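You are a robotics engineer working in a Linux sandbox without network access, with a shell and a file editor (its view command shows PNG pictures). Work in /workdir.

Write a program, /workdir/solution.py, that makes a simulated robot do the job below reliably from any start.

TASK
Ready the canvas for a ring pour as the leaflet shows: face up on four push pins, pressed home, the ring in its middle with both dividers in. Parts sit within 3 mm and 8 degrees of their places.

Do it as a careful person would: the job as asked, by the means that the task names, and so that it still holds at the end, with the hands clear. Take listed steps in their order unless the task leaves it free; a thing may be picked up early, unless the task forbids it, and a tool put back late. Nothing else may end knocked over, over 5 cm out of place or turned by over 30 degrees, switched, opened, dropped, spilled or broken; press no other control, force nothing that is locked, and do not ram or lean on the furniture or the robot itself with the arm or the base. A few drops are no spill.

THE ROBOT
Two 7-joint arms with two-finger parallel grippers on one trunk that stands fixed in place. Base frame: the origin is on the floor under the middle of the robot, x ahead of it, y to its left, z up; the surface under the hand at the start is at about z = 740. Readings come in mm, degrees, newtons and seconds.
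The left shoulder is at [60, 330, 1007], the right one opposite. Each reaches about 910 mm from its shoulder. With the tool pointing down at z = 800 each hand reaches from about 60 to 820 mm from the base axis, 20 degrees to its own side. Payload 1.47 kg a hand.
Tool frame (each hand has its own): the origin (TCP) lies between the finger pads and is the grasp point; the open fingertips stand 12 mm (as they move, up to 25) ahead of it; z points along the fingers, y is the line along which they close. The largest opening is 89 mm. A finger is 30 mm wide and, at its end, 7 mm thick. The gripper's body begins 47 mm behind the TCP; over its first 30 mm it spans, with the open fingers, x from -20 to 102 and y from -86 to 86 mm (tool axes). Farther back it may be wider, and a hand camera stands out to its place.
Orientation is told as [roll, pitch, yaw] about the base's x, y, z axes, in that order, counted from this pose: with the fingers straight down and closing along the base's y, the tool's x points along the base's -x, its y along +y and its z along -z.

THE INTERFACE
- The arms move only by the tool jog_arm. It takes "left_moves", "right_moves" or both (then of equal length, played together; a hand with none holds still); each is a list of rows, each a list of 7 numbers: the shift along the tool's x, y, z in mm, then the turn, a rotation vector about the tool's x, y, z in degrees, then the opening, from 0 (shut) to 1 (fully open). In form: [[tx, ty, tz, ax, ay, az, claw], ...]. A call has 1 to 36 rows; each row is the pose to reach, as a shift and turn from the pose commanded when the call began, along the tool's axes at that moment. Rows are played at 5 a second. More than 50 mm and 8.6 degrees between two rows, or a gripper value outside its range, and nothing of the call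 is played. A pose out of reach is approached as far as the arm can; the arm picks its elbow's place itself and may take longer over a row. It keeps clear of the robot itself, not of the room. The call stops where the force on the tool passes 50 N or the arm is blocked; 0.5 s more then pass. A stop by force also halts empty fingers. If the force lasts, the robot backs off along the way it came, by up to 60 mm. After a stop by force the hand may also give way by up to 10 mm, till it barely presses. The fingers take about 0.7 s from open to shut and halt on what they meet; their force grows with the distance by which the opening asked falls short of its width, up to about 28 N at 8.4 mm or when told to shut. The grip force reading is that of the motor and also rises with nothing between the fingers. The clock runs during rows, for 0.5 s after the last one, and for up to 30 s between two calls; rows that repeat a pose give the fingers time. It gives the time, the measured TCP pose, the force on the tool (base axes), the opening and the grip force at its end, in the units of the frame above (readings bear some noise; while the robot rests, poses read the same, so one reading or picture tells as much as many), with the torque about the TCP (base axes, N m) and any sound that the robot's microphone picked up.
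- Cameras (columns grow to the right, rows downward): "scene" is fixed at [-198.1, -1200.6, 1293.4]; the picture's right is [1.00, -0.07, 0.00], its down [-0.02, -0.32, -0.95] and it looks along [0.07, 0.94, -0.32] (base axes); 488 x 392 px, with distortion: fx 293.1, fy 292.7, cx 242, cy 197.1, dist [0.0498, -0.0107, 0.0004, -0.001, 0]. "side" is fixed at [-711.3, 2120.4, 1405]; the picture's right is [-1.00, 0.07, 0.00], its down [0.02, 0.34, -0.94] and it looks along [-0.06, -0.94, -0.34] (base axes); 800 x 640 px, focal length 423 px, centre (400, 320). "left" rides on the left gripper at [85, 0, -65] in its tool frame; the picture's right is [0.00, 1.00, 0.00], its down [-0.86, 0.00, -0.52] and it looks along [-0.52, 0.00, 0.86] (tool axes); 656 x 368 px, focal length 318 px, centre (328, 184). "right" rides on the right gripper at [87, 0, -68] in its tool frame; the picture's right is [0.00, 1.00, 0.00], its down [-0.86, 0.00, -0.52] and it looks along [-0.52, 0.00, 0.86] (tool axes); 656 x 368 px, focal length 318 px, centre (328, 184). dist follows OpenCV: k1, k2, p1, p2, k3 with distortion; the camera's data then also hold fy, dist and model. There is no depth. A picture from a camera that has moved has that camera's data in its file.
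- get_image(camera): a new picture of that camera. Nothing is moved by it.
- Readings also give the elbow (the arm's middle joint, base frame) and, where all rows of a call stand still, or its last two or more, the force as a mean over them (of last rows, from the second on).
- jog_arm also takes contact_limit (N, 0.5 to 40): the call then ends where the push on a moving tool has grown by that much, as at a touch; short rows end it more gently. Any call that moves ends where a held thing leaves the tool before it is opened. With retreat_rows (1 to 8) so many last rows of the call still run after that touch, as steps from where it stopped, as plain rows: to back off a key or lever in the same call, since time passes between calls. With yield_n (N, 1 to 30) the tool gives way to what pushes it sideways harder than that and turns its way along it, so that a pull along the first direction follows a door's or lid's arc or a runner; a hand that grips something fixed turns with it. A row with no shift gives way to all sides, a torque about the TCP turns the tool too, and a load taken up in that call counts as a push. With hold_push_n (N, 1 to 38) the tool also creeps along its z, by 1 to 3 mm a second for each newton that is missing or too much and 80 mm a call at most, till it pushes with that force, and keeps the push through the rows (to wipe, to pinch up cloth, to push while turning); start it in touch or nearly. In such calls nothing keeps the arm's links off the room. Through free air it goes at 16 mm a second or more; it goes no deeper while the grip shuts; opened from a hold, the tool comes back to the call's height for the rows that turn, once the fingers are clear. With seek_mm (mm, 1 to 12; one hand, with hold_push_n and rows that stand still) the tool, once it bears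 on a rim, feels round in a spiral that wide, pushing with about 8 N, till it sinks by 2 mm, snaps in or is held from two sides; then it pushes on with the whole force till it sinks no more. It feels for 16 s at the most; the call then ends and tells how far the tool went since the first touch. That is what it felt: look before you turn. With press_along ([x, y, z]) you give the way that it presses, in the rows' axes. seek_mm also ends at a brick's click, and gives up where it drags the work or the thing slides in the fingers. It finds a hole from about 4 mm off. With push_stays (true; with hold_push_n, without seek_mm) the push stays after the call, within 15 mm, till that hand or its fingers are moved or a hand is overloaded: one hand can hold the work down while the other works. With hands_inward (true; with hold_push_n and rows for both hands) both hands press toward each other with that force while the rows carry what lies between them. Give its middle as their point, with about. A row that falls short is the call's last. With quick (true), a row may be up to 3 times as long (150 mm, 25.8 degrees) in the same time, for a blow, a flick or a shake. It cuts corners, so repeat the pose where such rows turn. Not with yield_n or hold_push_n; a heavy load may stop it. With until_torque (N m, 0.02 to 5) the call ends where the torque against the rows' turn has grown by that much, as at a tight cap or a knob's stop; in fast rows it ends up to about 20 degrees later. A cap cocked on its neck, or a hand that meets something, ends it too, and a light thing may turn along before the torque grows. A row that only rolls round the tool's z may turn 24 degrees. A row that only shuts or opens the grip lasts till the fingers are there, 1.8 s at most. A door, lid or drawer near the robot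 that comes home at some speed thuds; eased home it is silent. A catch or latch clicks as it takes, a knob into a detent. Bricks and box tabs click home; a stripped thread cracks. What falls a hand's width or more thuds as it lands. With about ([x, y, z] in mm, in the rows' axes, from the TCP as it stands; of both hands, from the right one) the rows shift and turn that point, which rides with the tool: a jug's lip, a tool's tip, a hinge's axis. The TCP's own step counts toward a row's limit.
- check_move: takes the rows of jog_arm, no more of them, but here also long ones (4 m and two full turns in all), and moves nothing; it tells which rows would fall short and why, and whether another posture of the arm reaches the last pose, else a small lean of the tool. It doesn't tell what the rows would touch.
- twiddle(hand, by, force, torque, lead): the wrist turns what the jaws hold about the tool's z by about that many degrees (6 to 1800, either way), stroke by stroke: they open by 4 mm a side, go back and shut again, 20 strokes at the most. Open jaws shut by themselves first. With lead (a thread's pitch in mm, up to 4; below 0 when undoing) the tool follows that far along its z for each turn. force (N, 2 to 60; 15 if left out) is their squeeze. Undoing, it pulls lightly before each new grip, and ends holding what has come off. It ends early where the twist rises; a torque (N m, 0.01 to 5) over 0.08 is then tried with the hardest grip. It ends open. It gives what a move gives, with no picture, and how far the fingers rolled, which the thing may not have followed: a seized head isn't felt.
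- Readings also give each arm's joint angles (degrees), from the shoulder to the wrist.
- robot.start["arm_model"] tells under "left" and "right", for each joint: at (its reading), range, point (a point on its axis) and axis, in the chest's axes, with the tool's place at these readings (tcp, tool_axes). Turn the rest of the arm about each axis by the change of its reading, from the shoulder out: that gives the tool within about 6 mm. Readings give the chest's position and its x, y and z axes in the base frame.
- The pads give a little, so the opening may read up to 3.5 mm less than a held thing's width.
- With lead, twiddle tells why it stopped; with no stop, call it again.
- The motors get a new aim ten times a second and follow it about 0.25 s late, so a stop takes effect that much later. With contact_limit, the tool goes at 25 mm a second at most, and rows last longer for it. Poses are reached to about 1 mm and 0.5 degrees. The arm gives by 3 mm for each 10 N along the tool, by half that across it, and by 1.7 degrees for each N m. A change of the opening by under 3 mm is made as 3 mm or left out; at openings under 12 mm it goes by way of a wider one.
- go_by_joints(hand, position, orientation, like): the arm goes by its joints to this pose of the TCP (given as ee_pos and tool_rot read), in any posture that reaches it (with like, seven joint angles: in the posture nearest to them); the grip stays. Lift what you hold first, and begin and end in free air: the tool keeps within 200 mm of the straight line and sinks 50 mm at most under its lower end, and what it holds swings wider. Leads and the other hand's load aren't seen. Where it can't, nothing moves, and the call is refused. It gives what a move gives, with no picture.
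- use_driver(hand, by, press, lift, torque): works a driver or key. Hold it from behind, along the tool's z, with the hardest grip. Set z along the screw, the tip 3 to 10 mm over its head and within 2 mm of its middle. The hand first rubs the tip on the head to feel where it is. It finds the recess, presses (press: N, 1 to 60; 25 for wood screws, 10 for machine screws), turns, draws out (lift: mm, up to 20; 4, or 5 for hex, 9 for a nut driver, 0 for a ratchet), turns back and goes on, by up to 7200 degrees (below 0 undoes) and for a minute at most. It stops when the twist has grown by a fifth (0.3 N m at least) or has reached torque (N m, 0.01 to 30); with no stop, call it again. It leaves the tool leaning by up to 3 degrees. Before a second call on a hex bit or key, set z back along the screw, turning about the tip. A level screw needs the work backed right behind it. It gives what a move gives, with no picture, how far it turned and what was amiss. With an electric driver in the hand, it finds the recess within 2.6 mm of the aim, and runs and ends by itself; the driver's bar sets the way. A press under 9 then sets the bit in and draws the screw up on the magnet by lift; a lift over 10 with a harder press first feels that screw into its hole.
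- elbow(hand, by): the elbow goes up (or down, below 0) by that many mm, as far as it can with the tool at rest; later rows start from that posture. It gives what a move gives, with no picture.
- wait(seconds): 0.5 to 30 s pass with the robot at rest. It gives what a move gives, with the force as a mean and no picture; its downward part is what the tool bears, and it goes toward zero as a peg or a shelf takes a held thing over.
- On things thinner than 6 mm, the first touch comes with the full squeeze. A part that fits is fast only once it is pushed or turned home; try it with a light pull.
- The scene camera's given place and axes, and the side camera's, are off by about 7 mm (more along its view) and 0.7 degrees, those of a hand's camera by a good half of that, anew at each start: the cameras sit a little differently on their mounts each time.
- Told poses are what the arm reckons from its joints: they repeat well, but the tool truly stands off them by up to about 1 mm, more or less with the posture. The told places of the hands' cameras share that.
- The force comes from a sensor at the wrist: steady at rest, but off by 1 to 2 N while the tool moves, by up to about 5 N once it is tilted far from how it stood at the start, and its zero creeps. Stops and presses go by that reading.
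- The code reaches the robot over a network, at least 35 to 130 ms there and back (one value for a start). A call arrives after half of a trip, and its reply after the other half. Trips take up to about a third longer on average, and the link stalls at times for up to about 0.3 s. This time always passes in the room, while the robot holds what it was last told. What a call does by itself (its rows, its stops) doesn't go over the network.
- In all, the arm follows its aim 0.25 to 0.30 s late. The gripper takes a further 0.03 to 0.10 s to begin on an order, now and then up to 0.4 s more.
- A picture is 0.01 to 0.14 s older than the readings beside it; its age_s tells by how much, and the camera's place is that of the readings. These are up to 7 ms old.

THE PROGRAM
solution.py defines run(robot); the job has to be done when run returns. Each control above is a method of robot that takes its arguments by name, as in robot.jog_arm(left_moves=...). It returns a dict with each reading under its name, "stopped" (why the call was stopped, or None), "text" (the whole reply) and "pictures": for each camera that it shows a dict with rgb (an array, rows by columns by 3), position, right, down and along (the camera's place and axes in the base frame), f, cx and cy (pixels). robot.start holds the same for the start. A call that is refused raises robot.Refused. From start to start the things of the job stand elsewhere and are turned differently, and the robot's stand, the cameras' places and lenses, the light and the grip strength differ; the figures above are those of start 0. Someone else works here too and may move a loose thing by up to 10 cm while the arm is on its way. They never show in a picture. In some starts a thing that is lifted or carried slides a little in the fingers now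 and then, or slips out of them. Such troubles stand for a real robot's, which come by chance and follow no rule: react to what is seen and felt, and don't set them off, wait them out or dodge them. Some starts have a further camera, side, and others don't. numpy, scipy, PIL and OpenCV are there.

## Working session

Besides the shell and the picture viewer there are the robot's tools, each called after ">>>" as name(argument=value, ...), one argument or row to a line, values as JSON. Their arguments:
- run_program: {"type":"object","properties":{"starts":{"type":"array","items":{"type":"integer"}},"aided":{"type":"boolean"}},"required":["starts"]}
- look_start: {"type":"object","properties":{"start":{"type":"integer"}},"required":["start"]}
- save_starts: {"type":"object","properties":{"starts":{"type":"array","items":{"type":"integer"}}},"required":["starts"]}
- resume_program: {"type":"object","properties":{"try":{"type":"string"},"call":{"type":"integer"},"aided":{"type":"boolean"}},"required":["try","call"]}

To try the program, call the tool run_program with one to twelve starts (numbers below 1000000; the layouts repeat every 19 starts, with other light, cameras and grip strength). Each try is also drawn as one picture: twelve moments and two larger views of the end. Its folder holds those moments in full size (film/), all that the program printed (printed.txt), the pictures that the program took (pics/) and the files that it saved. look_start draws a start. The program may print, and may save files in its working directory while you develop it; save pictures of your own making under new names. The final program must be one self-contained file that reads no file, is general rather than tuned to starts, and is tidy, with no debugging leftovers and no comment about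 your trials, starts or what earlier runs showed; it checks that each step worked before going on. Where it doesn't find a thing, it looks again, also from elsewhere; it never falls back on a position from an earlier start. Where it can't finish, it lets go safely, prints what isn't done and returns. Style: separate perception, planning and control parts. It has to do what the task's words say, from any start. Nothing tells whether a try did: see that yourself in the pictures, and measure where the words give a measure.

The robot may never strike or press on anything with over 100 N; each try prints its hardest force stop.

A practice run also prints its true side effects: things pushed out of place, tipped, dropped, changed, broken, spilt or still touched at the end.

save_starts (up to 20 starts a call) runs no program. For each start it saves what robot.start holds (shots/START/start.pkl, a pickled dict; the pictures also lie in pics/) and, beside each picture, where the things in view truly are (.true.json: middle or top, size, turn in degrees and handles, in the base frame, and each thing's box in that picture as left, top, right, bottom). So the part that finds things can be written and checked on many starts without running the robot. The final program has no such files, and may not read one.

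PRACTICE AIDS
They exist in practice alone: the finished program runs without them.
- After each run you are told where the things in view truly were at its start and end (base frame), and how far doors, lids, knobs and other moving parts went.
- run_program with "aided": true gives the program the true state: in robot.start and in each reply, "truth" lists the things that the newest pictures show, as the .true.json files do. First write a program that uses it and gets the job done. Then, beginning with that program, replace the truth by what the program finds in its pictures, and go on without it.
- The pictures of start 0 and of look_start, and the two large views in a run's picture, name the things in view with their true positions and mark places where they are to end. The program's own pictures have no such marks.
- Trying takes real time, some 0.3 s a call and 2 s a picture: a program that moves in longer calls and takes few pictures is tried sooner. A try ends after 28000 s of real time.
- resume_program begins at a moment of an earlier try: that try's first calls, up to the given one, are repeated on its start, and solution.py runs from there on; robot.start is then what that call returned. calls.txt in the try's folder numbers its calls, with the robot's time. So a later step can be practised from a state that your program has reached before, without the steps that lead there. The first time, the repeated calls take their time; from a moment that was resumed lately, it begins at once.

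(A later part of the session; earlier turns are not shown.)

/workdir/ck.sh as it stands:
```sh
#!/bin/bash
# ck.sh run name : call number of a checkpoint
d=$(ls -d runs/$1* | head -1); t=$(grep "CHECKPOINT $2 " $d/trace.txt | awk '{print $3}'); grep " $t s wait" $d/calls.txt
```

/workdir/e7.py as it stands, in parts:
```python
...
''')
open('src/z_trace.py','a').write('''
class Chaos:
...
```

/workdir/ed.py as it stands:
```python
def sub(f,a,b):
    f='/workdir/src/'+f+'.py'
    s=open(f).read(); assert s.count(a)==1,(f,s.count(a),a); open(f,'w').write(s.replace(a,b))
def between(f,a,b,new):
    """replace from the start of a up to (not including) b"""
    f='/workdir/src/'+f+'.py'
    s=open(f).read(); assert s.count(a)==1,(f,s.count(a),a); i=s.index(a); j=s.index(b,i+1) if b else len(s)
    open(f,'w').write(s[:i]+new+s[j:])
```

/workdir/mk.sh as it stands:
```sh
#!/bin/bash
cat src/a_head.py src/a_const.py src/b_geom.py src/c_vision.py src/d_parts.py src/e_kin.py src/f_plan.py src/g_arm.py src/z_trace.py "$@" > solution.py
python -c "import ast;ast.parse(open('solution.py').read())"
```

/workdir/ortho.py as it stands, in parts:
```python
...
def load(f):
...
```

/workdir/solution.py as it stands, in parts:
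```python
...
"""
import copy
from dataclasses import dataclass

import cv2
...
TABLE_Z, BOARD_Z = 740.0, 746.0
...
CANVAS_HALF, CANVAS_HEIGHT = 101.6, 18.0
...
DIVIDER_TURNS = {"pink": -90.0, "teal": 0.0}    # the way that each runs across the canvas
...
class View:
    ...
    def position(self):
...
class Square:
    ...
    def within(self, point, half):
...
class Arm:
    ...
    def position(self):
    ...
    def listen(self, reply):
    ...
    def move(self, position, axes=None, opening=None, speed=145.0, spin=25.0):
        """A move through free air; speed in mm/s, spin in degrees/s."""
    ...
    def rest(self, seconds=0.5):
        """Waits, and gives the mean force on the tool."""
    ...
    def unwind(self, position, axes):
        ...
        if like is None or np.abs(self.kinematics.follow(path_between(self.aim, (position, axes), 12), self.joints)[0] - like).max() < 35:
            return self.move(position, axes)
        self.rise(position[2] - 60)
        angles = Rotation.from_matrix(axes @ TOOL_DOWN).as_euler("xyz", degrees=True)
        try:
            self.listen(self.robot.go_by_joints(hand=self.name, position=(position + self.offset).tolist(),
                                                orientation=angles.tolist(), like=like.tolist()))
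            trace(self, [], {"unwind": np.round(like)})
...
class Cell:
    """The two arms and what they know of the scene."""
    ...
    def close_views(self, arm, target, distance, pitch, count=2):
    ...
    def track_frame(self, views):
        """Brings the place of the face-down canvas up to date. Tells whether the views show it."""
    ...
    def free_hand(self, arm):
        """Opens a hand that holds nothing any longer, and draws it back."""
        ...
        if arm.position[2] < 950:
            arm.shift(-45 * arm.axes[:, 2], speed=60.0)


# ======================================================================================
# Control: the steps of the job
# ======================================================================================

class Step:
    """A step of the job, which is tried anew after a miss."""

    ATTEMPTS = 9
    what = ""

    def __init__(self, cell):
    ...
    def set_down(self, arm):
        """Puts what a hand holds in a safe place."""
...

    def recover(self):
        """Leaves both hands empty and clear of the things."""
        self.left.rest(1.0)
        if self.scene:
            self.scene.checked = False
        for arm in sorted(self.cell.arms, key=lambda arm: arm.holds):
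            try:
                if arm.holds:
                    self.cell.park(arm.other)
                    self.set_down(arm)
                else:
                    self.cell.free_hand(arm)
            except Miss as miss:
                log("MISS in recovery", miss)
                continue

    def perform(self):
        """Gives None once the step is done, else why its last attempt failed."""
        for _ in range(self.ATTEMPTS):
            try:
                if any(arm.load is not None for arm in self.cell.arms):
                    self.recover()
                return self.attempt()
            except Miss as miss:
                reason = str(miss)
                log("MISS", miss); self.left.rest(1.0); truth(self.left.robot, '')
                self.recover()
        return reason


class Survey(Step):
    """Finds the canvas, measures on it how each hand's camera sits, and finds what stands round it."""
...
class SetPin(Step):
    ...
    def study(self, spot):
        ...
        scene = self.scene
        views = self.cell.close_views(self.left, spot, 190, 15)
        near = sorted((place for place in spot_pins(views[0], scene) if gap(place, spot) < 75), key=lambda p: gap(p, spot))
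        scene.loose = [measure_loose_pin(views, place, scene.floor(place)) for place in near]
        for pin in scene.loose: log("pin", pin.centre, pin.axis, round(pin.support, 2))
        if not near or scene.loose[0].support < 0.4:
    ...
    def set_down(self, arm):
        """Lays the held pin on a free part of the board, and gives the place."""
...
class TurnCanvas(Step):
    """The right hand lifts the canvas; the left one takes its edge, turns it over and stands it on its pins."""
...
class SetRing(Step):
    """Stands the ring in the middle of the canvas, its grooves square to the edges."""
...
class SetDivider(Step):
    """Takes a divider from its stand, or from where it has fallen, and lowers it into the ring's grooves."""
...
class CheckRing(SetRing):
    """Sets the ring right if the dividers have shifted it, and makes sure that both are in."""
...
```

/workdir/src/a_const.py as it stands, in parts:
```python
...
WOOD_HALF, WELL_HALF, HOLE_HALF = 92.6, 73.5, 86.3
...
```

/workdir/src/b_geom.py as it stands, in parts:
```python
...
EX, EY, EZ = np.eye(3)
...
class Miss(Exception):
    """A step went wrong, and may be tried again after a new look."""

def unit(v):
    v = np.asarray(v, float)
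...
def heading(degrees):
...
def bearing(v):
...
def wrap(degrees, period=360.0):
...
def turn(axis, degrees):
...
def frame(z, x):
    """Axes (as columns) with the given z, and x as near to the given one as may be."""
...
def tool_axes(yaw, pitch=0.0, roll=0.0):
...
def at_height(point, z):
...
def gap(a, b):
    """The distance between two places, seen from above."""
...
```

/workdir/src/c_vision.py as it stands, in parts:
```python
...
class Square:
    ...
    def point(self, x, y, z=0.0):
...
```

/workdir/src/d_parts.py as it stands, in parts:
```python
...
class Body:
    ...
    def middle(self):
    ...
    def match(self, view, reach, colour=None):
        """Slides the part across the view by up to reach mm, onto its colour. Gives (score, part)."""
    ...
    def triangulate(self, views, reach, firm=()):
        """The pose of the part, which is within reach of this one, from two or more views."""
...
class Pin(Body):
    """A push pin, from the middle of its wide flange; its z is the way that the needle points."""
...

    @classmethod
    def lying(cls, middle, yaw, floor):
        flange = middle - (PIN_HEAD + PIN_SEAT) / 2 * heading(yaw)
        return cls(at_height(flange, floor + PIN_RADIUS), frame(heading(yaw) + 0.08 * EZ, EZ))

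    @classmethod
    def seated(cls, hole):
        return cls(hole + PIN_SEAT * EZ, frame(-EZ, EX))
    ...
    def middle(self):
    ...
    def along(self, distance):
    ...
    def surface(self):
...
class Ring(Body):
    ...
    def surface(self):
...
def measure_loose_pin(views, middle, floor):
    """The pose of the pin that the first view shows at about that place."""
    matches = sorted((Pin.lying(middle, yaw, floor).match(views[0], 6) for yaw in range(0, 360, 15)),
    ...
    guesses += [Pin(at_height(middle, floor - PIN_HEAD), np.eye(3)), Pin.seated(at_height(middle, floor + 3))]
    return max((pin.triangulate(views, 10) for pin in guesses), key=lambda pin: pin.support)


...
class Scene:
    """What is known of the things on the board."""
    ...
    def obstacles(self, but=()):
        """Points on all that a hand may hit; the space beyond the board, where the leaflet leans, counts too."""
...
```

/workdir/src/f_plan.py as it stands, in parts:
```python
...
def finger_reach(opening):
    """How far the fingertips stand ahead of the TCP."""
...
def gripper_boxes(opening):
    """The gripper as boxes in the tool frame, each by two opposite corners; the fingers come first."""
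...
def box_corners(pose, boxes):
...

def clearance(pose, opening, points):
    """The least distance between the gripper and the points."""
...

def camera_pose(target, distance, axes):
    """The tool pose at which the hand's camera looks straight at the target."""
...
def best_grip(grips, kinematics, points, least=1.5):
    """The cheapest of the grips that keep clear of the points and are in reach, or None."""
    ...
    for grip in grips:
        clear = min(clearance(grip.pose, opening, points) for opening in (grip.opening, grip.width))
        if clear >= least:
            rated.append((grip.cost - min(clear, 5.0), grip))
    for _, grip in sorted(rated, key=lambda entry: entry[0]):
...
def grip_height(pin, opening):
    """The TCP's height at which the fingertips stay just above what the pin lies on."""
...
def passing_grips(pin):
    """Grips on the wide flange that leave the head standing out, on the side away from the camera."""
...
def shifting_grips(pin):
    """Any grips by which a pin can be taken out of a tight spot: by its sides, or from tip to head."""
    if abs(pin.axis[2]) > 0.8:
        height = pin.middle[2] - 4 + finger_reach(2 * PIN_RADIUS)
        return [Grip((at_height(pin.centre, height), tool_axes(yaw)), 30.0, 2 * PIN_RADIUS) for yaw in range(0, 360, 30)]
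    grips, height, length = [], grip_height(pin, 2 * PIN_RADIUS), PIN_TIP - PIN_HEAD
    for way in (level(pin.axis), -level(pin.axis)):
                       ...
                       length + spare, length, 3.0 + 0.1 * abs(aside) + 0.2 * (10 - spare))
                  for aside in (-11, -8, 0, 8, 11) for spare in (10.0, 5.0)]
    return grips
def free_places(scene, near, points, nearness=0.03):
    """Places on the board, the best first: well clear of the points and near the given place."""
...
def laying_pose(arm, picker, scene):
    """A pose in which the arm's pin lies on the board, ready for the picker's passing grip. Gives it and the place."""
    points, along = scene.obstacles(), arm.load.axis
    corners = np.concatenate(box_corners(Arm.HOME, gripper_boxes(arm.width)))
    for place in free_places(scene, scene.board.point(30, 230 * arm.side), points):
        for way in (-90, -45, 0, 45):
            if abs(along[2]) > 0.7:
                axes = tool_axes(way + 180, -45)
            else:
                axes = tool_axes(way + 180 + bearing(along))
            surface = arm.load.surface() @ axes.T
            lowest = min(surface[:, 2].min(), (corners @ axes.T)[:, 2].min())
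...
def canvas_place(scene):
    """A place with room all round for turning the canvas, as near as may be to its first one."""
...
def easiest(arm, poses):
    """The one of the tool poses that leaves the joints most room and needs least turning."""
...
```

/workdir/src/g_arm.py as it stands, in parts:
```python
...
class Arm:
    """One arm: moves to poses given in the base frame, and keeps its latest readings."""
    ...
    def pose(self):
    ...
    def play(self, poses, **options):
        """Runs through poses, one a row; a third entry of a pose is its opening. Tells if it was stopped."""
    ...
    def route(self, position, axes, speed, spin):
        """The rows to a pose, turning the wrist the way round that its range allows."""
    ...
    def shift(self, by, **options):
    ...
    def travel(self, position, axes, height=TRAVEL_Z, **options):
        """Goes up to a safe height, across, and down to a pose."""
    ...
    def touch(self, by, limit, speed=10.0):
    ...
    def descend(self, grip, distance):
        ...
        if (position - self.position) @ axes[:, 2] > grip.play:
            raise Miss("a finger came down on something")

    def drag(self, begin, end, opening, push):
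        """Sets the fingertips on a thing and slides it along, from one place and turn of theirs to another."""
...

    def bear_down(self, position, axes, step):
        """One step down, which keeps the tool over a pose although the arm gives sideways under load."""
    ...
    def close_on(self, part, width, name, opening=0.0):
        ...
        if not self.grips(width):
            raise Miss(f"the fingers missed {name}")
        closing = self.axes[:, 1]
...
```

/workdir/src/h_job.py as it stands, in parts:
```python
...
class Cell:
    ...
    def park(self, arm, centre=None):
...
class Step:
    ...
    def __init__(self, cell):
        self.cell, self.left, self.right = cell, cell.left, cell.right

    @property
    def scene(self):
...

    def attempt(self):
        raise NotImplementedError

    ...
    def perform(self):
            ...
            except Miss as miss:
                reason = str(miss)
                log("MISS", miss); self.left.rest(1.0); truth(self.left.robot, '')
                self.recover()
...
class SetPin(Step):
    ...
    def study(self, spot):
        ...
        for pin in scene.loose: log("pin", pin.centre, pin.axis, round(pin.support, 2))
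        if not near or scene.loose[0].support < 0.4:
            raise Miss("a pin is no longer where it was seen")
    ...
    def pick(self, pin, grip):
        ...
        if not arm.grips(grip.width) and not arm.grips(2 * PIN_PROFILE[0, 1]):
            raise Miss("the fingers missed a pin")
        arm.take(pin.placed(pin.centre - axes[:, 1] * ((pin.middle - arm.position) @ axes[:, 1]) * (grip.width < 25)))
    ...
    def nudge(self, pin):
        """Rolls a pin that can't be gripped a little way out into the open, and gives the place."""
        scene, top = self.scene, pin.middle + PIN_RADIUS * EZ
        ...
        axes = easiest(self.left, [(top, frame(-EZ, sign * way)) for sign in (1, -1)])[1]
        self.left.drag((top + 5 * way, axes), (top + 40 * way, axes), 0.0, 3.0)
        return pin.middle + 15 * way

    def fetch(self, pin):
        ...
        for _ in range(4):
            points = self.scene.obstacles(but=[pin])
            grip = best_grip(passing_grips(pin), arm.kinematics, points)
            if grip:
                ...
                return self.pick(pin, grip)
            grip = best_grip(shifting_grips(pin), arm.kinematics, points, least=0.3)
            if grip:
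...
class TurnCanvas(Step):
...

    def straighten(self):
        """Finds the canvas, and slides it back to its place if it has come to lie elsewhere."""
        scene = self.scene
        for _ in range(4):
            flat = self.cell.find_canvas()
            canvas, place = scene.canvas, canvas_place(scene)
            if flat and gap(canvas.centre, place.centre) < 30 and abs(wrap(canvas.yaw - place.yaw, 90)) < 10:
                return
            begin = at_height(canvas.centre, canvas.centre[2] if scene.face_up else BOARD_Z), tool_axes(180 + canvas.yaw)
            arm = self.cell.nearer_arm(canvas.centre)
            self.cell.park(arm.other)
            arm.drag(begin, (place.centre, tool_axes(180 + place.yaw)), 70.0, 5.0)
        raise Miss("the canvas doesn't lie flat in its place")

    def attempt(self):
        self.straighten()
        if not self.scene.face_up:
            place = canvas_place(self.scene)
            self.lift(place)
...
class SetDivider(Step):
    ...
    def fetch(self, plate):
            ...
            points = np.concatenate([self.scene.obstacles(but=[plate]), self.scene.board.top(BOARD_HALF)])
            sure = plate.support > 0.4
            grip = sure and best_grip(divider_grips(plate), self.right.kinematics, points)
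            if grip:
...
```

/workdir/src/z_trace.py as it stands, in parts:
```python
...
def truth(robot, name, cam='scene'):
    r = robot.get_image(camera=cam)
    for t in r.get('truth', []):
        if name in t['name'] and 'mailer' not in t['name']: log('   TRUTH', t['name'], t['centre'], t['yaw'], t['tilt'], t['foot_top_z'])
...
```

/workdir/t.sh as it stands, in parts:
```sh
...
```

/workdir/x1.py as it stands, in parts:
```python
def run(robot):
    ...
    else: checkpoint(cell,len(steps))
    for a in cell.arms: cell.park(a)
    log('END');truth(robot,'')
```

>>> resume_program(
  try="014_start8",
  call=605,
  aided=true,
)

```text
start 8: the program crashed; ended at 1082 s after 69 calls; force stops 0; side effects: none; picture: runs/019_start8/film.png
truly, at the start (base frame, mm): primed canvas middle [414.0, -71.0, 755.0], turned -90.0 degrees; pouring ring middle [303.0, -319.0, 769.0], turned 34.0 degrees; pink divider middle [454.0, -261.0, 776.0], turned 0.0 degrees; teal divider middle [454.0, -331.0, 776.0], turned 0.0 degrees; push pin middle [450.0, 275.0, 755.0], turned 11.0 degrees; push pin middle [261.0, 25.0, 755.0], turned -88.0 degrees; push pin middle [273.0, 203.0, 755.0], turned 98.0 degrees; push pin middle [345.0, 270.0, 755.0], turned 85.0 degrees; canvas work board middle [392.0, -71.0, 751.0], turned -90.0 degrees; leaflet middle [719.0, -52.0, 873.0], turned -92.0 degrees
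truly, at the end (base frame, mm): primed canvas middle [409.0, -54.0, 777.0], turned -89.0 degrees; pouring ring middle [408.0, -56.0, 809.0], turned 1.0 degrees; pink divider middle [412.0, -115.0, 787.0], turned 2.0 degrees; teal divider middle [454.0, -331.0, 776.0], turned 0.0 degrees; push pin middle [494.0, 34.0, 762.0], turned 100.0 degrees; push pin middle [325.0, -142.0, 762.0], turned 169.0 degrees; push pin middle [322.0, 31.0, 762.0], turned 81.0 degrees; push pin middle [497.0, -138.0, 762.0], turned 81.0 degrees; canvas work board middle [392.0, -71.0, 751.0], turned -90.0 degrees; leaflet middle [719.0, -52.0, 873.0], turned -92.0 degrees; blue poured tile middle [590.0, 110.0, 443.0], turned 3.0 degrees; clock work board middle [698.0, -60.0, 568.0], turned -90.0 degrees; teal mailer left inner wall middle [385.0, -731.0, 741.0], turned to 0.0 degrees (shut 90.0, open 0.0); teal mailer left wall top middle [385.0, -765.0, 741.0], turned to 0.0 degrees (shut 90.0, open 0.0); mounting panel middle [665.0, -60.0, 444.0], turned -90.0 degrees; teal mailer left outer wall middle [385.0, -800.0, 741.0], turned to -0.0 degrees (shut 90.0, open 0.0)
truly, parts that move: teal mailer left inner wall turns from 90 (shut) to 0 (open) degrees: 0 at the start, 0 to 0 on the way, 0 at the end; teal mailer left wall top turns from 90 (shut) to 0 (open) degrees: 0 at the start, 0 to 0 on the way, 0 at the end; teal mailer left outer wall turns from 90 (shut) to 0 (open) degrees: -0 at the start, -0 to -0 on the way, -0 at the end
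Traceback (most recent call last):
  File "solution.py", line 2351, in run
    arm.drag((p,tool_axes(90)),(p-60*EY,tool_axes(90)),70.0,1.0); arm.rest(); truth(robot,'')
    ~~~~~~~~^^^^^^^^^^^^^^^^^^^^^^^^^^^^^^^^^^^^^^^^^^^^^^^^^^^^
  File "solution.py", line 1379, in drag
    raise Miss("there was nothing to slide")
<run_path>.Miss: there was nothing to slide
```

```bash
cd /workdir && ./t.sh 019_start8 0 2000 170 | grep "TEST\|TRUTH\|hold_push\|cl'"
```

```text
   TRUTH pink divider [420.0, -141.0, 788.0] 0.0 90 [786.0, 789.0]
TEST plate 2.0
  [1016.6] r n15 {'cl': 2.0} at [421.7, -148.1, 813.9] [-0.2, 0.2, 180.0] F [0.0, -0.3, 0.7] w 0.0 21.7 lag
  [1018.0] r n4 {'hold_push_n': 2.0} at [405.5, -148.4, 813.8] [-0.2, 0.3, 180.0] F [0.5, -0.3, 2.9] w 0.0 21.9 
   TRUTH pink divider [412.0, -141.0, 788.0] 0.0 90 [786.0, 789.0]
   TRUTH primed canvas [413.0, -79.0, 778.0] -90.0 180 [768.0, 787.0]
TEST plate 5.0
  [1027.8] r n15 {'cl': 2.0} at [420.0, -148.8, 813.8] [0.2, 0.0, 180.0] F [-0.1, -0.1, 1.2] w 0.0 22.3 
  [1029.2] r n4 {'hold_push_n': 5.0} at [435.3, -148.2, 813.8] [0.1, 0.0, -180.0] F [-1.4, 0.2, 4.8] w 0.0 21.9 
   TRUTH pink divider [426.0, -140.0, 788.0] 0.0 90 [786.0, 789.0]
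   TRUTH primed canvas [413.0, -79.0, 778.0] -90.0 180 [768.0, 787.0]
TEST plate 10.0
  [1039.0] r n15 {'cl': 2.0} at [420.1, -149.1, 814.1] [0.2, -0.1, 180.0] F [-0.1, 0.1, 1.0] w 0.0 21.9 lag 
  [1040.3] r n3 {'hold_push_n': 10.0} at [409.7, -147.5, 813.7] [-0.1, 0.6, 179.9] F [2.5, -0.9, 9.8] w 0.0 22.4 
   TRUTH pink divider [414.0, -139.0, 788.0] 0.0 90 [786.0, 789.0]
   TRUTH primed canvas [413.0, -79.0, 778.0] -90.0 180 [768.0, 787.0]
TEST canvas top 5.0
  [1050.3] r n15 {'cl': 2.0} at [409.3, -18.1, 816.0] [0.1, -0.7, -179.8] F [0.0, -0.1, 0.3] w 29.9 0.1 lag
  [1052.1] r n6 {'hold_push_n': 5.0} at [385.4, -15.7, 812.5] [-0.2, -0.2, -179.9] F [2.1, -1.0, 5.2] w 29.9 0.5 la
   TRUTH primed canvas [406.0, -77.0, 778.0] -89.0 180 [768.0, 787.0]
TEST canvas top 10.0
  [1061.5] r n15 {'cl': 2.0} at [411.8, -17.4, 814.0] [0.1, -0.7, -179.8] F [0.0, 0.0, 0.4] w 29.9 0.1 la
  [1063.5] r n7 {'hold_push_n': 10.0} at [416.0, 12.1, 812.5] [0.5, 0.0, 179.9] F [-0.4, -4.1, 10.6] w 30.9 1.9 la
   TRUTH primed canvas [409.0, -54.0, 777.0] -89.0 180 [768.0, 787.0]
TEST canvas side
  [1081.9] l n15 {'cl': 2.0} at [412.5, 72.9, 767.5] [-0.2, 0.1, 90.1] F [-0.3, 0.1, 0.4] w 70.0 0.0 l
```

```bash
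cd /workdir && cat > e9.py <<'EOF'
from ed import *
sub('d_parts','''    @classmethod
    def seated(''','''    @classmethod
    def leaning(cls, middle, yaw, rise):
        axis = turn(heading(yaw - 90), rise) @ heading(yaw)
        return cls(middle - (PIN_HEAD + PIN_SEAT) / 2 * axis, frame(axis, EZ))

    @classmethod
    def seated(''')
sub('d_parts','''    return max((pin.triangulate(views, 10) for pin in guesses), key=lambda pin: pin.support)
''','''    fits = [pin.triangulate(views, 10) for pin in guesses]
    if max(pin.support for pin in fits) < 0.7:
        guesses = [Pin.leaning(middle + 5 * EZ, yaw, rise) for yaw in range(0, 360, 30) for rise in (-55, -28, 28, 55)]
        guesses.sort(key=lambda pin: -sum(pin.match(view, 12)[0] for view in views))
        fits += [pin.triangulate(views, 12) for pin in guesses[:4]]
    return max(fits, key=lambda pin: pin.support)
''')
sub('d_parts','"""The pose of the pin that the first view shows at about that place."""','"""The pose of the pin that the first view shows at about that place: lying, standing or leaning."""')
sub('f_plan','''                  for aside in (-11, -8, 0, 8, 11) for spare in (10.0, 5.0)]''','''                  for aside in (-11, -8, 0, 8, 11) for spare in (10.0, 5.0) if abs(pin.axis[2]) < 0.3]''')
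between('f_plan','''    points, along = scene.obstacles(), arm.load.axis
''','''            surface = arm.load.surface()''','''    points, along = scene.obstacles(), arm.load.axis
    corners = np.concatenate(box_corners(Arm.HOME, gripper_boxes(arm.width)))
    flattest = min((tool_axes(0, pitch) for pitch in (0, 45, -30)), key=lambda axes: abs((axes @ along)[2]))
    for place in free_places(scene, scene.board.point(30, 230 * arm.side), points):
        for way in (-90, -45, 0, 45, 90):
            axes = turn(EZ, way - bearing(flattest @ along)) @ flattest
''')
sub('h_job','''        if not near or scene.loose[0].support < 0.4:''','''        if not near or scene.loose[0].support < 0.3:''')
sub('h_job','''            points = self.scene.obstacles(but=[pin])
            grip = best_grip(passing_grips(pin), arm.kinematics, points)''','''            points, sure = self.scene.obstacles(but=[pin]), pin.support > 0.55
            grip = sure and best_grip(passing_grips(pin), arm.kinematics, points)''')
sub('h_job','''            grip = best_grip(shifting_grips(pin), arm.kinematics, points, least=0.3)''','''            grip = sure and best_grip(shifting_grips(pin), arm.kinematics, points, least=0.3)''')
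sub('h_job','''"""Rolls a pin that can't be gripped a little''','''"""Rolls a pin that can't be measured or gripped a little''')
sub('h_job','(top + 40 * way, axes), 0.0, 3.0)\n        return top + 30 * way','(top + 40 * way, axes), 0.0, 5.0)\n        return top + 30 * way')
between('h_job','''    def straighten(self):''','''    def attempt(self):
        self.straighten()''','''    def straighten(self):
        """Finds the canvas, and draws it back by its frame if it has come to lie askew or far from its place."""
        scene = self.scene
        for _ in range(4):
            flat = self.cell.find_canvas()
            canvas, place = scene.canvas, canvas_place(scene)
            astray = gap(canvas.centre, place.centre) + 0.55 * abs(wrap(canvas.yaw - place.yaw, 90))
            if flat and astray < (40 if scene.face_up else 80):
                return
            back, arm = at_height(place.centre - canvas.centre, 0), self.cell.nearer_arm(canvas.centre)
            way = heading(bearing(back) + wrap(canvas.yaw - bearing(back), 90))
            bar = canvas.centre + HOLE_HALF * way
            axes = easiest(arm, [(bar, frame(-EZ, sign * way)) for sign in (1, -1)])[1]
            self.cell.park(arm.other)
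            arm.drag(bar, back, axes, 30.0, 10.0)
        raise Miss("the canvas doesn't lie flat in its place")

''')
between('g_arm','''    def drag(''','''    def bear_down''','''    def drag(self, spot, by, axes, opening, push):
        """Sets the fingertips on a spot of a thing and slides it along."""
        self.travel(spot + (finger_reach(opening) + 35) * EZ, axes, height=950, opening=opening)
        if not self.touch(-55 * EZ, 2.0, speed=15.0):
            raise Miss("there was nothing to slide")
        self.play([self.aim] * 3 + self.route(self.aim[0] + by, axes, 25.0, 12.0), hold_push_n=push)
        self.aim = self.pose
        self.shift(45 * EZ, speed=60.0)

''')
sub('h_job','self.left.drag((top + 5 * way, axes), (top + 40 * way, axes), 0.0, 3.0)','self.left.drag(top + 5 * way, 35 * way, axes, 0.0, 3.0)')
sub('h_job','arm.drag((top + 10 * way, axes), (top + 40 * way, axes), 0.0, 5.0)','arm.drag(top + 10 * way, 30 * way, axes, 0.0, 5.0)')
EOF
python e9.py; time python t20.py; ./ck.sh 017_start25 4; sed -n 296,302p runs/017_start25/calls.txt
cat > x3.py <<'EOF'
def run(robot):
    cell=restore(robot,'/workdir/runs/017_start25/ck_4.pkl'); cell.scene.checked=False
    step=SetPin(cell,Scene.CORNERS[3])
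    step.recover()
    print(step.perform()); truth(robot,'')
EOF
./mk.sh src/h_job.py x3.py
```

```text
[array([ 468.77, -186.69,  756.95])]
[ 469.35 -181.6   757.2 ] [-0.14  0.73 -0.67] 0.8343592647428103
255 392.3 s wait
296 458.0 s jog_arm
297 459.4 s jog_arm
298 460.3 s jog_arm
299 462.5 s jog_arm
300 464.1 s wait
301 464.2 s get_image
302 465.9 s wait
real	0m2.597s
user	0m2.532s
sys	0m0.257s
```

>>> resume_program(
  try="017_start25",
  call=300,
  aided=true,
)

```text
start 25: the program ran to its end; ended at 961 s after 283 calls; force stops 0; side effects: none; picture: runs/020_start25/film.png
truly, at the start (base frame, mm): primed canvas middle [516.0, -128.0, 755.0], turned -89.0 degrees; pouring ring middle [558.0, -478.0, 769.0], turned -179.0 degrees; pink divider middle [559.0, -317.0, 776.0], turned 1.0 degrees; teal divider middle [560.0, -387.0, 776.0], turned 1.0 degrees; push pin middle [589.0, 187.0, 755.0], turned 90.0 degrees; push pin middle [502.0, 190.0, 755.0], turned 115.0 degrees; push pin middle [367.0, 22.0, 755.0], turned -139.0 degrees; push pin middle [380.0, 87.0, 755.0], turned -127.0 degrees; canvas work board middle [494.0, -128.0, 751.0], turned -89.0 degrees
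truly, at the end (base frame, mm): primed canvas middle [516.0, -128.0, 755.0], turned -89.0 degrees; pouring ring middle [558.0, -478.0, 769.0], turned -179.0 degrees; pink divider middle [559.0, -317.0, 776.0], turned 1.0 degrees; teal divider middle [560.0, -387.0, 776.0], turned 1.0 degrees; push pin middle [601.0, -41.0, 770.0], turned 98.0 degrees; push pin middle [429.0, -43.0, 771.0], turned 99.0 degrees; push pin middle [431.0, -215.0, 770.0], turned 58.0 degrees; push pin middle [603.0, -213.0, 770.0], turned 102.0 degrees; canvas work board middle [494.0, -128.0, 751.0], turned -89.0 degrees; leaflet middle [803.0, -101.0, 873.0], turned -96.0 degrees
truly, parts that move: teal mailer left front ear turns from 90 (shut) to 0 (open) degrees: -0 at the start, -0 to -0 on the way, -0 at the end
None
```

```bash
cd /workdir && ./tr.sh 020_start25 0 2000 170 | grep -v "^  \[\|^frame\|^block\|^spots\|^held\|^carry\|TRUTH [^p]\|TRUTH p[oi]\|TRUTH pr\|TRUTH push pin .\(60\|429\)" | head -70
```

```text
pin [ 469.03 -181.32  756.88] [-0.12  0.73 -0.67] 0.86
shifting grip 28.0 18.9 1.4000000000000001 [ 14.25  -0.86 -12.93]
last look 0.9137462377548218 [ 0.06 -0.35  0.28]
MISS a finger came down on something
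   TRUTH push pin [470.0, -185.0, 761.0] 70.0 47 [741.0, 781.0]
pin [ 469.27 -181.26  756.48] [-0.14  0.73 -0.67] 0.87
shifting grip 24.0 18.9 2.8000000000000003 [17.31 -0.98 -9.43]
last look 0.9083510637283325 [ 0.06 -0.35  0.29]
MISS a finger came down on something
   TRUTH push pin [470.0, -185.0, 761.0] 70.0 47 [741.0, 781.0]
pin [ 469.14 -181.41  756.53] [-0.14  0.73 -0.67] 0.84
shifting grip 24.0 18.9 2.8000000000000003 [17.27 -0.87 -9.55]
last look 0.9184186458587646 [ 0.06 -0.34  0.29]
MISS a finger came down on something
   TRUTH push pin [470.0, -185.0, 761.0] 69.0 47 [741.0, 781.0]
pin [ 469.53 -181.62  757.05] [-0.15  0.73 -0.67] 0.88
shifting grip 24.0 18.9 2.8000000000000003 [17.31 -0.04 -9.46]
last look 0.908754289150238 [ 0. -0.  0.]
MISS a finger came down on something
   TRUTH push pin [470.0, -185.0, 761.0] 69.0 47 [741.0, 781.0]
pin [ 469.56 -181.56  756.94] [-0.15  0.72 -0.67] 0.85
shifting grip 24.0 18.9 2.8000000000000003 [17.23 -0.43 -9.68]
last look 0.9083985686302185 [ 0. -0.  0.]
MISS a finger came down on something
   TRUTH push pin [470.0, -185.0, 761.0] 68.0 47 [741.0, 781.0]
pin [ 469.6  -181.73  756.94] [-0.17  0.73 -0.67] 0.88
shifting grip 24.0 18.9 2.8000000000000003 [17.31 -0.53 -9.47]
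last look 0.9113152623176575 [-0.  0.  0.]
MISS a finger came down on something
   TRUTH push pin [471.0, -185.0, 761.0] 67.0 48 [741.0, 781.0]
pin [ 469.85 -181.9   756.66] [-0.18  0.72 -0.67] 0.83
shifting grip 24.0 18.9 2.8000000000000003 [17.27 -0.83 -9.56]
last look 0.9084949493408203 [ 0.08 -0.34  0.29]
MISS a finger came down on something
   TRUTH push pin [471.0, -185.0, 761.0] 65.0 48 [741.0, 782.0]
pin [ 470.39 -181.82  757.32] [-0.22  0.71 -0.67] 0.89
shifting grip 27.75 18.9 2.95 [ 14.3    1.07 -12.83]
last look 0.9073194861412048 [ 0. -0.  0.]
pin [584.76  99.67 754.91] [-0.17 -0.98  0.09] 0.86
passing grip 30.0 0.0
last look 0.9350085854530334 [0.06 0.36 0.31]
depth 13.0 37.909351536130245
tip off [-0.04 -0.57  2.49]
pressed 1.0999999999999999 10.012950736860034 True
   TRUTH push pin [431.0, -215.0, 770.0] 58.0 0 [754.0, 786.0]
```

```bash
cd /workdir && ./t.sh 020_start25 0 560 170 | grep -B7 "^MISS" | cut -c1-150; ls runs/020_start25/pics | head -12 | tr '\n' ' '
```

```text
  [509.2] l n27  at [469.2, -180.4, 880.6] [1.8, -2.7, -121.6] F [0.2, 0.3, 1.3] w 44.8 0.1 
  [512.2] l n12  at [468.9, -180.7, 880.0] [-0.1, 0.2, -80.5] F [-0.2, 0.5, 0.4] w 44.8 0.0 
  [513.6] l n3  at [469.2, -180.5, 815.6] [-0.1, 0.2, -80.1] F [-0.1, 0.8, 0.7] w 44.8 0.0 
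last look 0.9137462377548218 [ 0.06 -0.35  0.28]
  [516.2] l n1  at [468.8, -181.1, 806.4] [-0.1, 0.1, -80.6] F [0.1, 0.1, 0.8] w 27.6 0.0 
  [517.0] l n1  at [468.7, -181.1, 798.0] [0.4, -0.1, -80.0] F [-0.2, 0.6, 0.6] w 27.6 0.1 
  [519.0] l n8 {'cl': 4.0} at [469.0, -182.3, 788.9] [0.4, -0.3, -80.1] F [0.0, -0.2, 1.1] w 27.6 0.4 lag 
MISS a finger came down on something
358_left.json 358_left.png 361_left.json 361_left.png 364_left.json 364_left.png 371_left.json 371_left.png 376_scene.json 376_scene.png 386_left.json 386_left.png 
```

```bash
cd /workdir && cat > e10.py <<'EOF'
from ed import *
sub('b_geom','''def unit(v):''','''class Fumble(Miss):
    """The fingers didn't get hold of a thing."""


def unit(v):''')
sub('g_arm','raise Miss("a finger came down on something")','raise Fumble("a finger came down on something")')
sub('g_arm','raise Miss(f"the fingers missed {name}")','raise Fumble(f"the fingers missed {name}")')
sub('h_job','raise Miss("the fingers missed a pin")','raise Fumble("the fingers missed a pin")')
sub('h_job','''        self.cell, self.left, self.right = cell, cell.left, cell.right
''','''        self.cell, self.left, self.right = cell, cell.left, cell.right
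        self.fumbles = 0    # how often running the fingers have missed the thing as it lies
''')
sub('h_job','''                reason = str(miss)
''','''                reason, self.fumbles = str(miss), self.fumbles + 1 if isinstance(miss, Fumble) else 0
''')
sub('h_job','pin.support > 0.55\n','pin.support > 0.55 and self.fumbles < 2\n')
sub('h_job','''        self.left.drag(top + 5 * way, 35 * way, axes, 0.0, 3.0)
''','''        self.left.drag(top + 5 * way, 35 * way, axes, 0.0, 3.0)
        self.fumbles = 0
''')
sub('h_job','''        arm.drag(top + 10 * way, 30 * way, axes, 0.0, 5.0)
''','''        arm.drag(top + 10 * way, 30 * way, axes, 0.0, 5.0)
        self.fumbles = 0
''')
sub('h_job','sure = plate.support > 0.4\n','sure = plate is self.stood or (plate.support > 0.4 and self.fumbles < 2)\n')
between('f_plan','def clearance(','def camera_pose(','''def distances(pose, opening, points):
    """How far each of the nearer points is from the gripper."""
    local = (points - pose[0]) @ pose[1]
    local = local[np.abs(local).max(1) < 260][:, None]
    boxes = gripper_boxes(opening)
    outside = np.maximum(np.maximum(boxes[:, 0] - local, local - boxes[:, 1]), 0)
    return np.linalg.norm(outside, axis=-1).min(1)


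def clearance(pose, opening, points):
    return float(distances(pose, opening, points).min(initial=100.0))


''')
sub('f_plan','''        clear = min(clearance(grip.pose, opening, points) for opening in (grip.opening, grip.width))
        if clear >= least:
            rated.append((grip.cost - min(clear, 5.0), grip))''','''        room = np.minimum(*(distances(grip.pose, opening, points) for opening in (grip.opening, grip.width)))
        if room.min(initial=100.0) >= least:
            crowding = np.linalg.norm(np.maximum(5.0 - room, 0))
            rated.append((grip.cost + 0.3 * crowding - room.min(initial=5.0), grip))''')
sub('f_plan','''    if abs(pin.axis[2]) > 0.8:
        height = pin.middle[2] - 4 + finger_reach(2 * PIN_RADIUS)
        return''','''    height = pin.middle[2] - 5 + finger_reach(2 * PIN_RADIUS)
    if abs(pin.axis[2]) > 0.8:
        return''')
sub('f_plan','grips, height, length = [], grip_height(pin, 2 * PIN_RADIUS), PIN_TIP - PIN_HEAD','grips, length = [], PIN_TIP - PIN_HEAD')
EOF
python e10.py; grep -n "def grip_height" -A4 src/f_plan.py
cat > x3.py <<'EOF'
def run(robot):
    cell=restore(robot,'/workdir/runs/017_start25/ck_4.pkl'); cell.scene.checked=False
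    step=SetPin(cell,Scene.CORNERS[3])
    step.recover()
    pin=step.find()
    g=best_grip(shifting_grips(pin),cell.left.kinematics,cell.scene.obstacles(but=[pin]),least=0.3)
    log('would',g.pose[0],bearing(g.pose[1][:,0]),g.opening,clearance(g.pose,g.opening,cell.scene.obstacles(but=[pin])))
    for k in range(2):
        pin=step.study(step.nudge(pin)); truth(robot,'push')
    step.fetch(pin); truth(robot,'push')
EOF
./mk.sh src/h_job.py x3.py
```

```text
90:def grip_height(pin, opening):
91-    """The TCP's height at which the fingertips stay just above what the pin lies on."""
92-    return min(hull[:, 2].min() for hull in pin.hulls()[3:]) + 2.0 + finger_reach(opening)
93-
94-
```

>>> resume_program(
  try="017_start25",
  call=300,
  aided=true,
)

```text
start 25: the program ran to its end; ended at 573 s after 59 calls; force stops 0; side effects: pour pin2 is still touched; picture: runs/021_start25/film.png
truly, at the start (base frame, mm): primed canvas middle [516.0, -128.0, 755.0], turned -89.0 degrees; pouring ring middle [558.0, -478.0, 769.0], turned -179.0 degrees; pink divider middle [559.0, -317.0, 776.0], turned 1.0 degrees; teal divider middle [560.0, -387.0, 776.0], turned 1.0 degrees; push pin middle [589.0, 187.0, 755.0], turned 90.0 degrees; push pin middle [502.0, 190.0, 755.0], turned 115.0 degrees; push pin middle [367.0, 22.0, 755.0], turned -139.0 degrees; push pin middle [380.0, 87.0, 755.0], turned -127.0 degrees; canvas work board middle [494.0, -128.0, 751.0], turned -89.0 degrees
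truly, at the end (base frame, mm): primed canvas middle [514.0, -124.0, 755.0], turned -90.0 degrees; pink divider middle [559.0, -317.0, 776.0], turned 1.0 degrees; push pin middle [599.0, -37.0, 770.0], turned 98.0 degrees; push pin middle [497.0, -153.0, 760.0], turned -112.0 degrees; push pin middle [600.0, -210.0, 770.0], turned 102.0 degrees; canvas work board middle [494.0, -128.0, 751.0], turned -89.0 degrees; leaflet middle [803.0, -101.0, 873.0], turned -96.0 degrees; teal mailer left inner wall middle [485.0, -781.0, 741.0], turned to 0.0 degrees (shut 90.0, open 0.0); teal mailer left wall top middle [485.0, -815.0, 741.0], turned to 0.0 degrees (shut 90.0, open 0.0); mounting panel middle [765.0, -110.0, 444.0], turned -90.0 degrees; teal mailer left front ear middle [399.0, -860.0, 741.0], turned to -0.0 degrees (shut 90.0, open 0.0); teal mailer left outer wall middle [485.0, -850.0, 741.0], turned to -0.0 degrees (shut 90.0, open 0.0)
truly, parts that move: teal mailer left inner wall turns from 90 (shut) to 0 (open) degrees: 0 at the start, 0 to 0 on the way, 0 at the end; teal mailer left front ear turns from 90 (shut) to 0 (open) degrees: -0 at the start, -0 to -0 on the way, -0 at the end; teal mailer left outer wall turns from 90 (shut) to 0 (open) degrees: -0 at the start, -0 to -0 on the way, -0 at the end; teal mailer left wall top turns from 90 (shut) to 0 (open) degrees: 0 at the start, 0 to 0 on the way, 0 at the end
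```

```bash
cd /workdir && ./tr.sh 021_start25 0 2000 170 | grep "^pin\|would\|grip\|TRUTH push pin .4[6-9]\|hold_push\|MISS"
```

```text
pin [ 468.86 -181.43  756.47] [-0.12  0.73 -0.67] 0.8
would [ 468.12 -177.04  783.11] 99.64041951736105 24.0 3.9327953773294775
  [514.2] l n10 {'hold_push_n': 3.0} at [493.6, -155.0, 800.5] [0.1, -0.1, 54.4] F [-0.1, 0.0, 0.7] T [0.01, -0.02, 0.01] w 0.0 19.6 q [19, 55, 45, 75, -40, 64, -57] lag 
pin [ 483.44 -171.62  758.43] [-0.83  0.55  0.06] 0.9
   TRUTH push pin [487.0, -174.0, 759.0] 60.0 95 [745.0, 774.0]
  [541.7] l n10 {'hold_push_n': 3.0} at [507.9, -140.8, 788.9] [-0.2, 0.0, 65.3] F [0.6, 0.3, 2.4] T [-0.04, 0.01, 0.01] w 0.0 22.3 q [17, 56, 44, 76, -41, 63, -47] lag  
pin [ 492.05 -151.53  758.7 ] [-0.93  0.35  0.09] 0.82
   TRUTH push pin [496.0, -153.0, 759.0] -111.0 94 [747.0, 771.0]
passing grip 30.0 0.0
   TRUTH push pin [497.0, -153.0, 760.0] -112.0 95 [747.0, 773.0]
```

```bash
cd /workdir && cat > e11.py <<'EOF'
from ed import *
sub('a_head','import copy\n','import copy\nfrom contextlib import suppress\n')
between('g_arm','''        try:
            self.listen(self.robot.go_by_joints''','''        self.move(position, axes)

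    def view''','''        with suppress(self.robot.Refused):
            self.listen(self.robot.go_by_joints(hand=self.name, position=(position + self.offset).tolist(),
                                                orientation=angles.tolist(), like=like.tolist()))
            trace(self, [], {"unwind": np.round(like)})
            self.aim = self.pose
''')
between('h_job','''    def recover(self):''','''class Survey''','''    def recover(self):
        """Leaves both hands empty and clear of the things."""
        self.left.rest(1.0)
        if self.scene:
            self.scene.checked = False
        for arm in sorted(self.cell.arms, key=lambda arm: arm.holds):
            if arm.holds:
                self.cell.park(arm.other)
                self.set_down(arm)
            else:
                with suppress(Miss):
                    self.cell.free_hand(arm)

    def perform(self):
        """Gives None once the step is done, else why its last attempt failed."""
        reason = None
        for _ in range(self.ATTEMPTS):
            try:
                if reason:
                    self.recover()
                return self.attempt()
            except Exception as trouble:    # a refused call, or a fit that fails on an odd picture, is a miss too
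                reason = str(trouble) or repr(trouble)
                self.fumbles = self.fumbles + 1 if isinstance(trouble, Fumble) else 0
                missed(self, trouble)  # DEBUG
        with suppress(Exception):
            self.recover()
        return reason


''')
sub('h_job','''            arm.shift(-45 * arm.axes[:, 2], speed=60.0)

''','''            arm.shift(-45 * arm.axes[:, 2], speed=60.0)

    def withdraw(self):
        """Lowers whatever is still held until it rests, lets go, and takes both hands clear."""
        for arm in self.arms:
            with suppress(Miss):
                if arm.holds:
                    arm.touch(min(TABLE_Z - arm.position[2], 0) * EZ, 3.0, speed=25.0)
                    self.free_hand(arm)
            with suppress(Miss):
                self.park(arm, None if self.scene else np.zeros(3))

''')
sub('h_job','''        views = self.cell.close_views(self.left, spot, 190, 15)
''','''        views = self.cell.close_views(self.left, spot, 190, 15)
        if scene.canvas.within(spot, CANVAS_HALF + 20):
            self.cell.track_frame(views)
''')
s=open('src/z_trace.py').read()
s+='''
def missed(step, trouble):
    import traceback
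    if not isinstance(trouble, Miss): log('BUG', traceback.format_exc()); print('BUG', repr(trouble))
    log("MISS", trouble)
    if 'truth' in step.left.robot.start: step.left.rest(1.0); truth(step.left.robot, '')
'''
s=s.replace("""    r = robot.get_image(camera=cam)
""","""    if 'truth' not in robot.start: return
    r = robot.get_image(camera=cam)
""")
open('src/z_trace.py','w').write(s)
open('src/i_run.py','w').write('''

def run(robot):
    cell = Cell(robot)
    steps = [Survey(cell), *(SetPin(cell, corner) for corner in Scene.CORNERS), TurnCanvas(cell), SetRing(cell),
             *(SetDivider(cell, name) for name in DIVIDER_TURNS), CheckRing(cell)]
    for index, step in enumerate(steps):
        reason = step.perform()
        if reason:
            print(f"Stopped, as {reason}. Not done: {'; '.join(rest.what for rest in steps[index:])}.")
            break
    cell.withdraw()
''')
EOF
python e11.py
sed -i 's/    for a in cell.arms: cell.park(a)/    cell.withdraw()/' x1.py
cat > mkf.py <<'EOF'
import re,ast
parts=[open(f'/workdir/src/{n}.py').read().strip('\n') for n in 'a_head a_const b_geom c_vision d_parts e_kin f_plan g_arm h_job i_run'.split()]
text=parts[0]+'\n\n'+'\n\n\n'.join(parts[1:])+'\n'
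text='\n'.join(l for l in text.split('\n') if not re.search(r'(?<![\w.])(log|trace|truth)\(|# DEBUG',l))
text=re.sub(r'\n{4,}','\n\n\n',text)
ast.parse(text); open('/workdir/solution.py','w').write(text); print(text.count('\n'),'lines; longest',max(map(len,text.split('\n'))))
EOF
python mkf.py; python -m pyflakes solution.py 2>&1 | head; awk 'length>125' solution.py | wc -l
```

```text
2285 lines; longest 138
python3.13: No module named pyflakes
5
```

```bash
cd /workdir && ./mk.sh src/h_job.py x1.py
```

```text
(no output)
```

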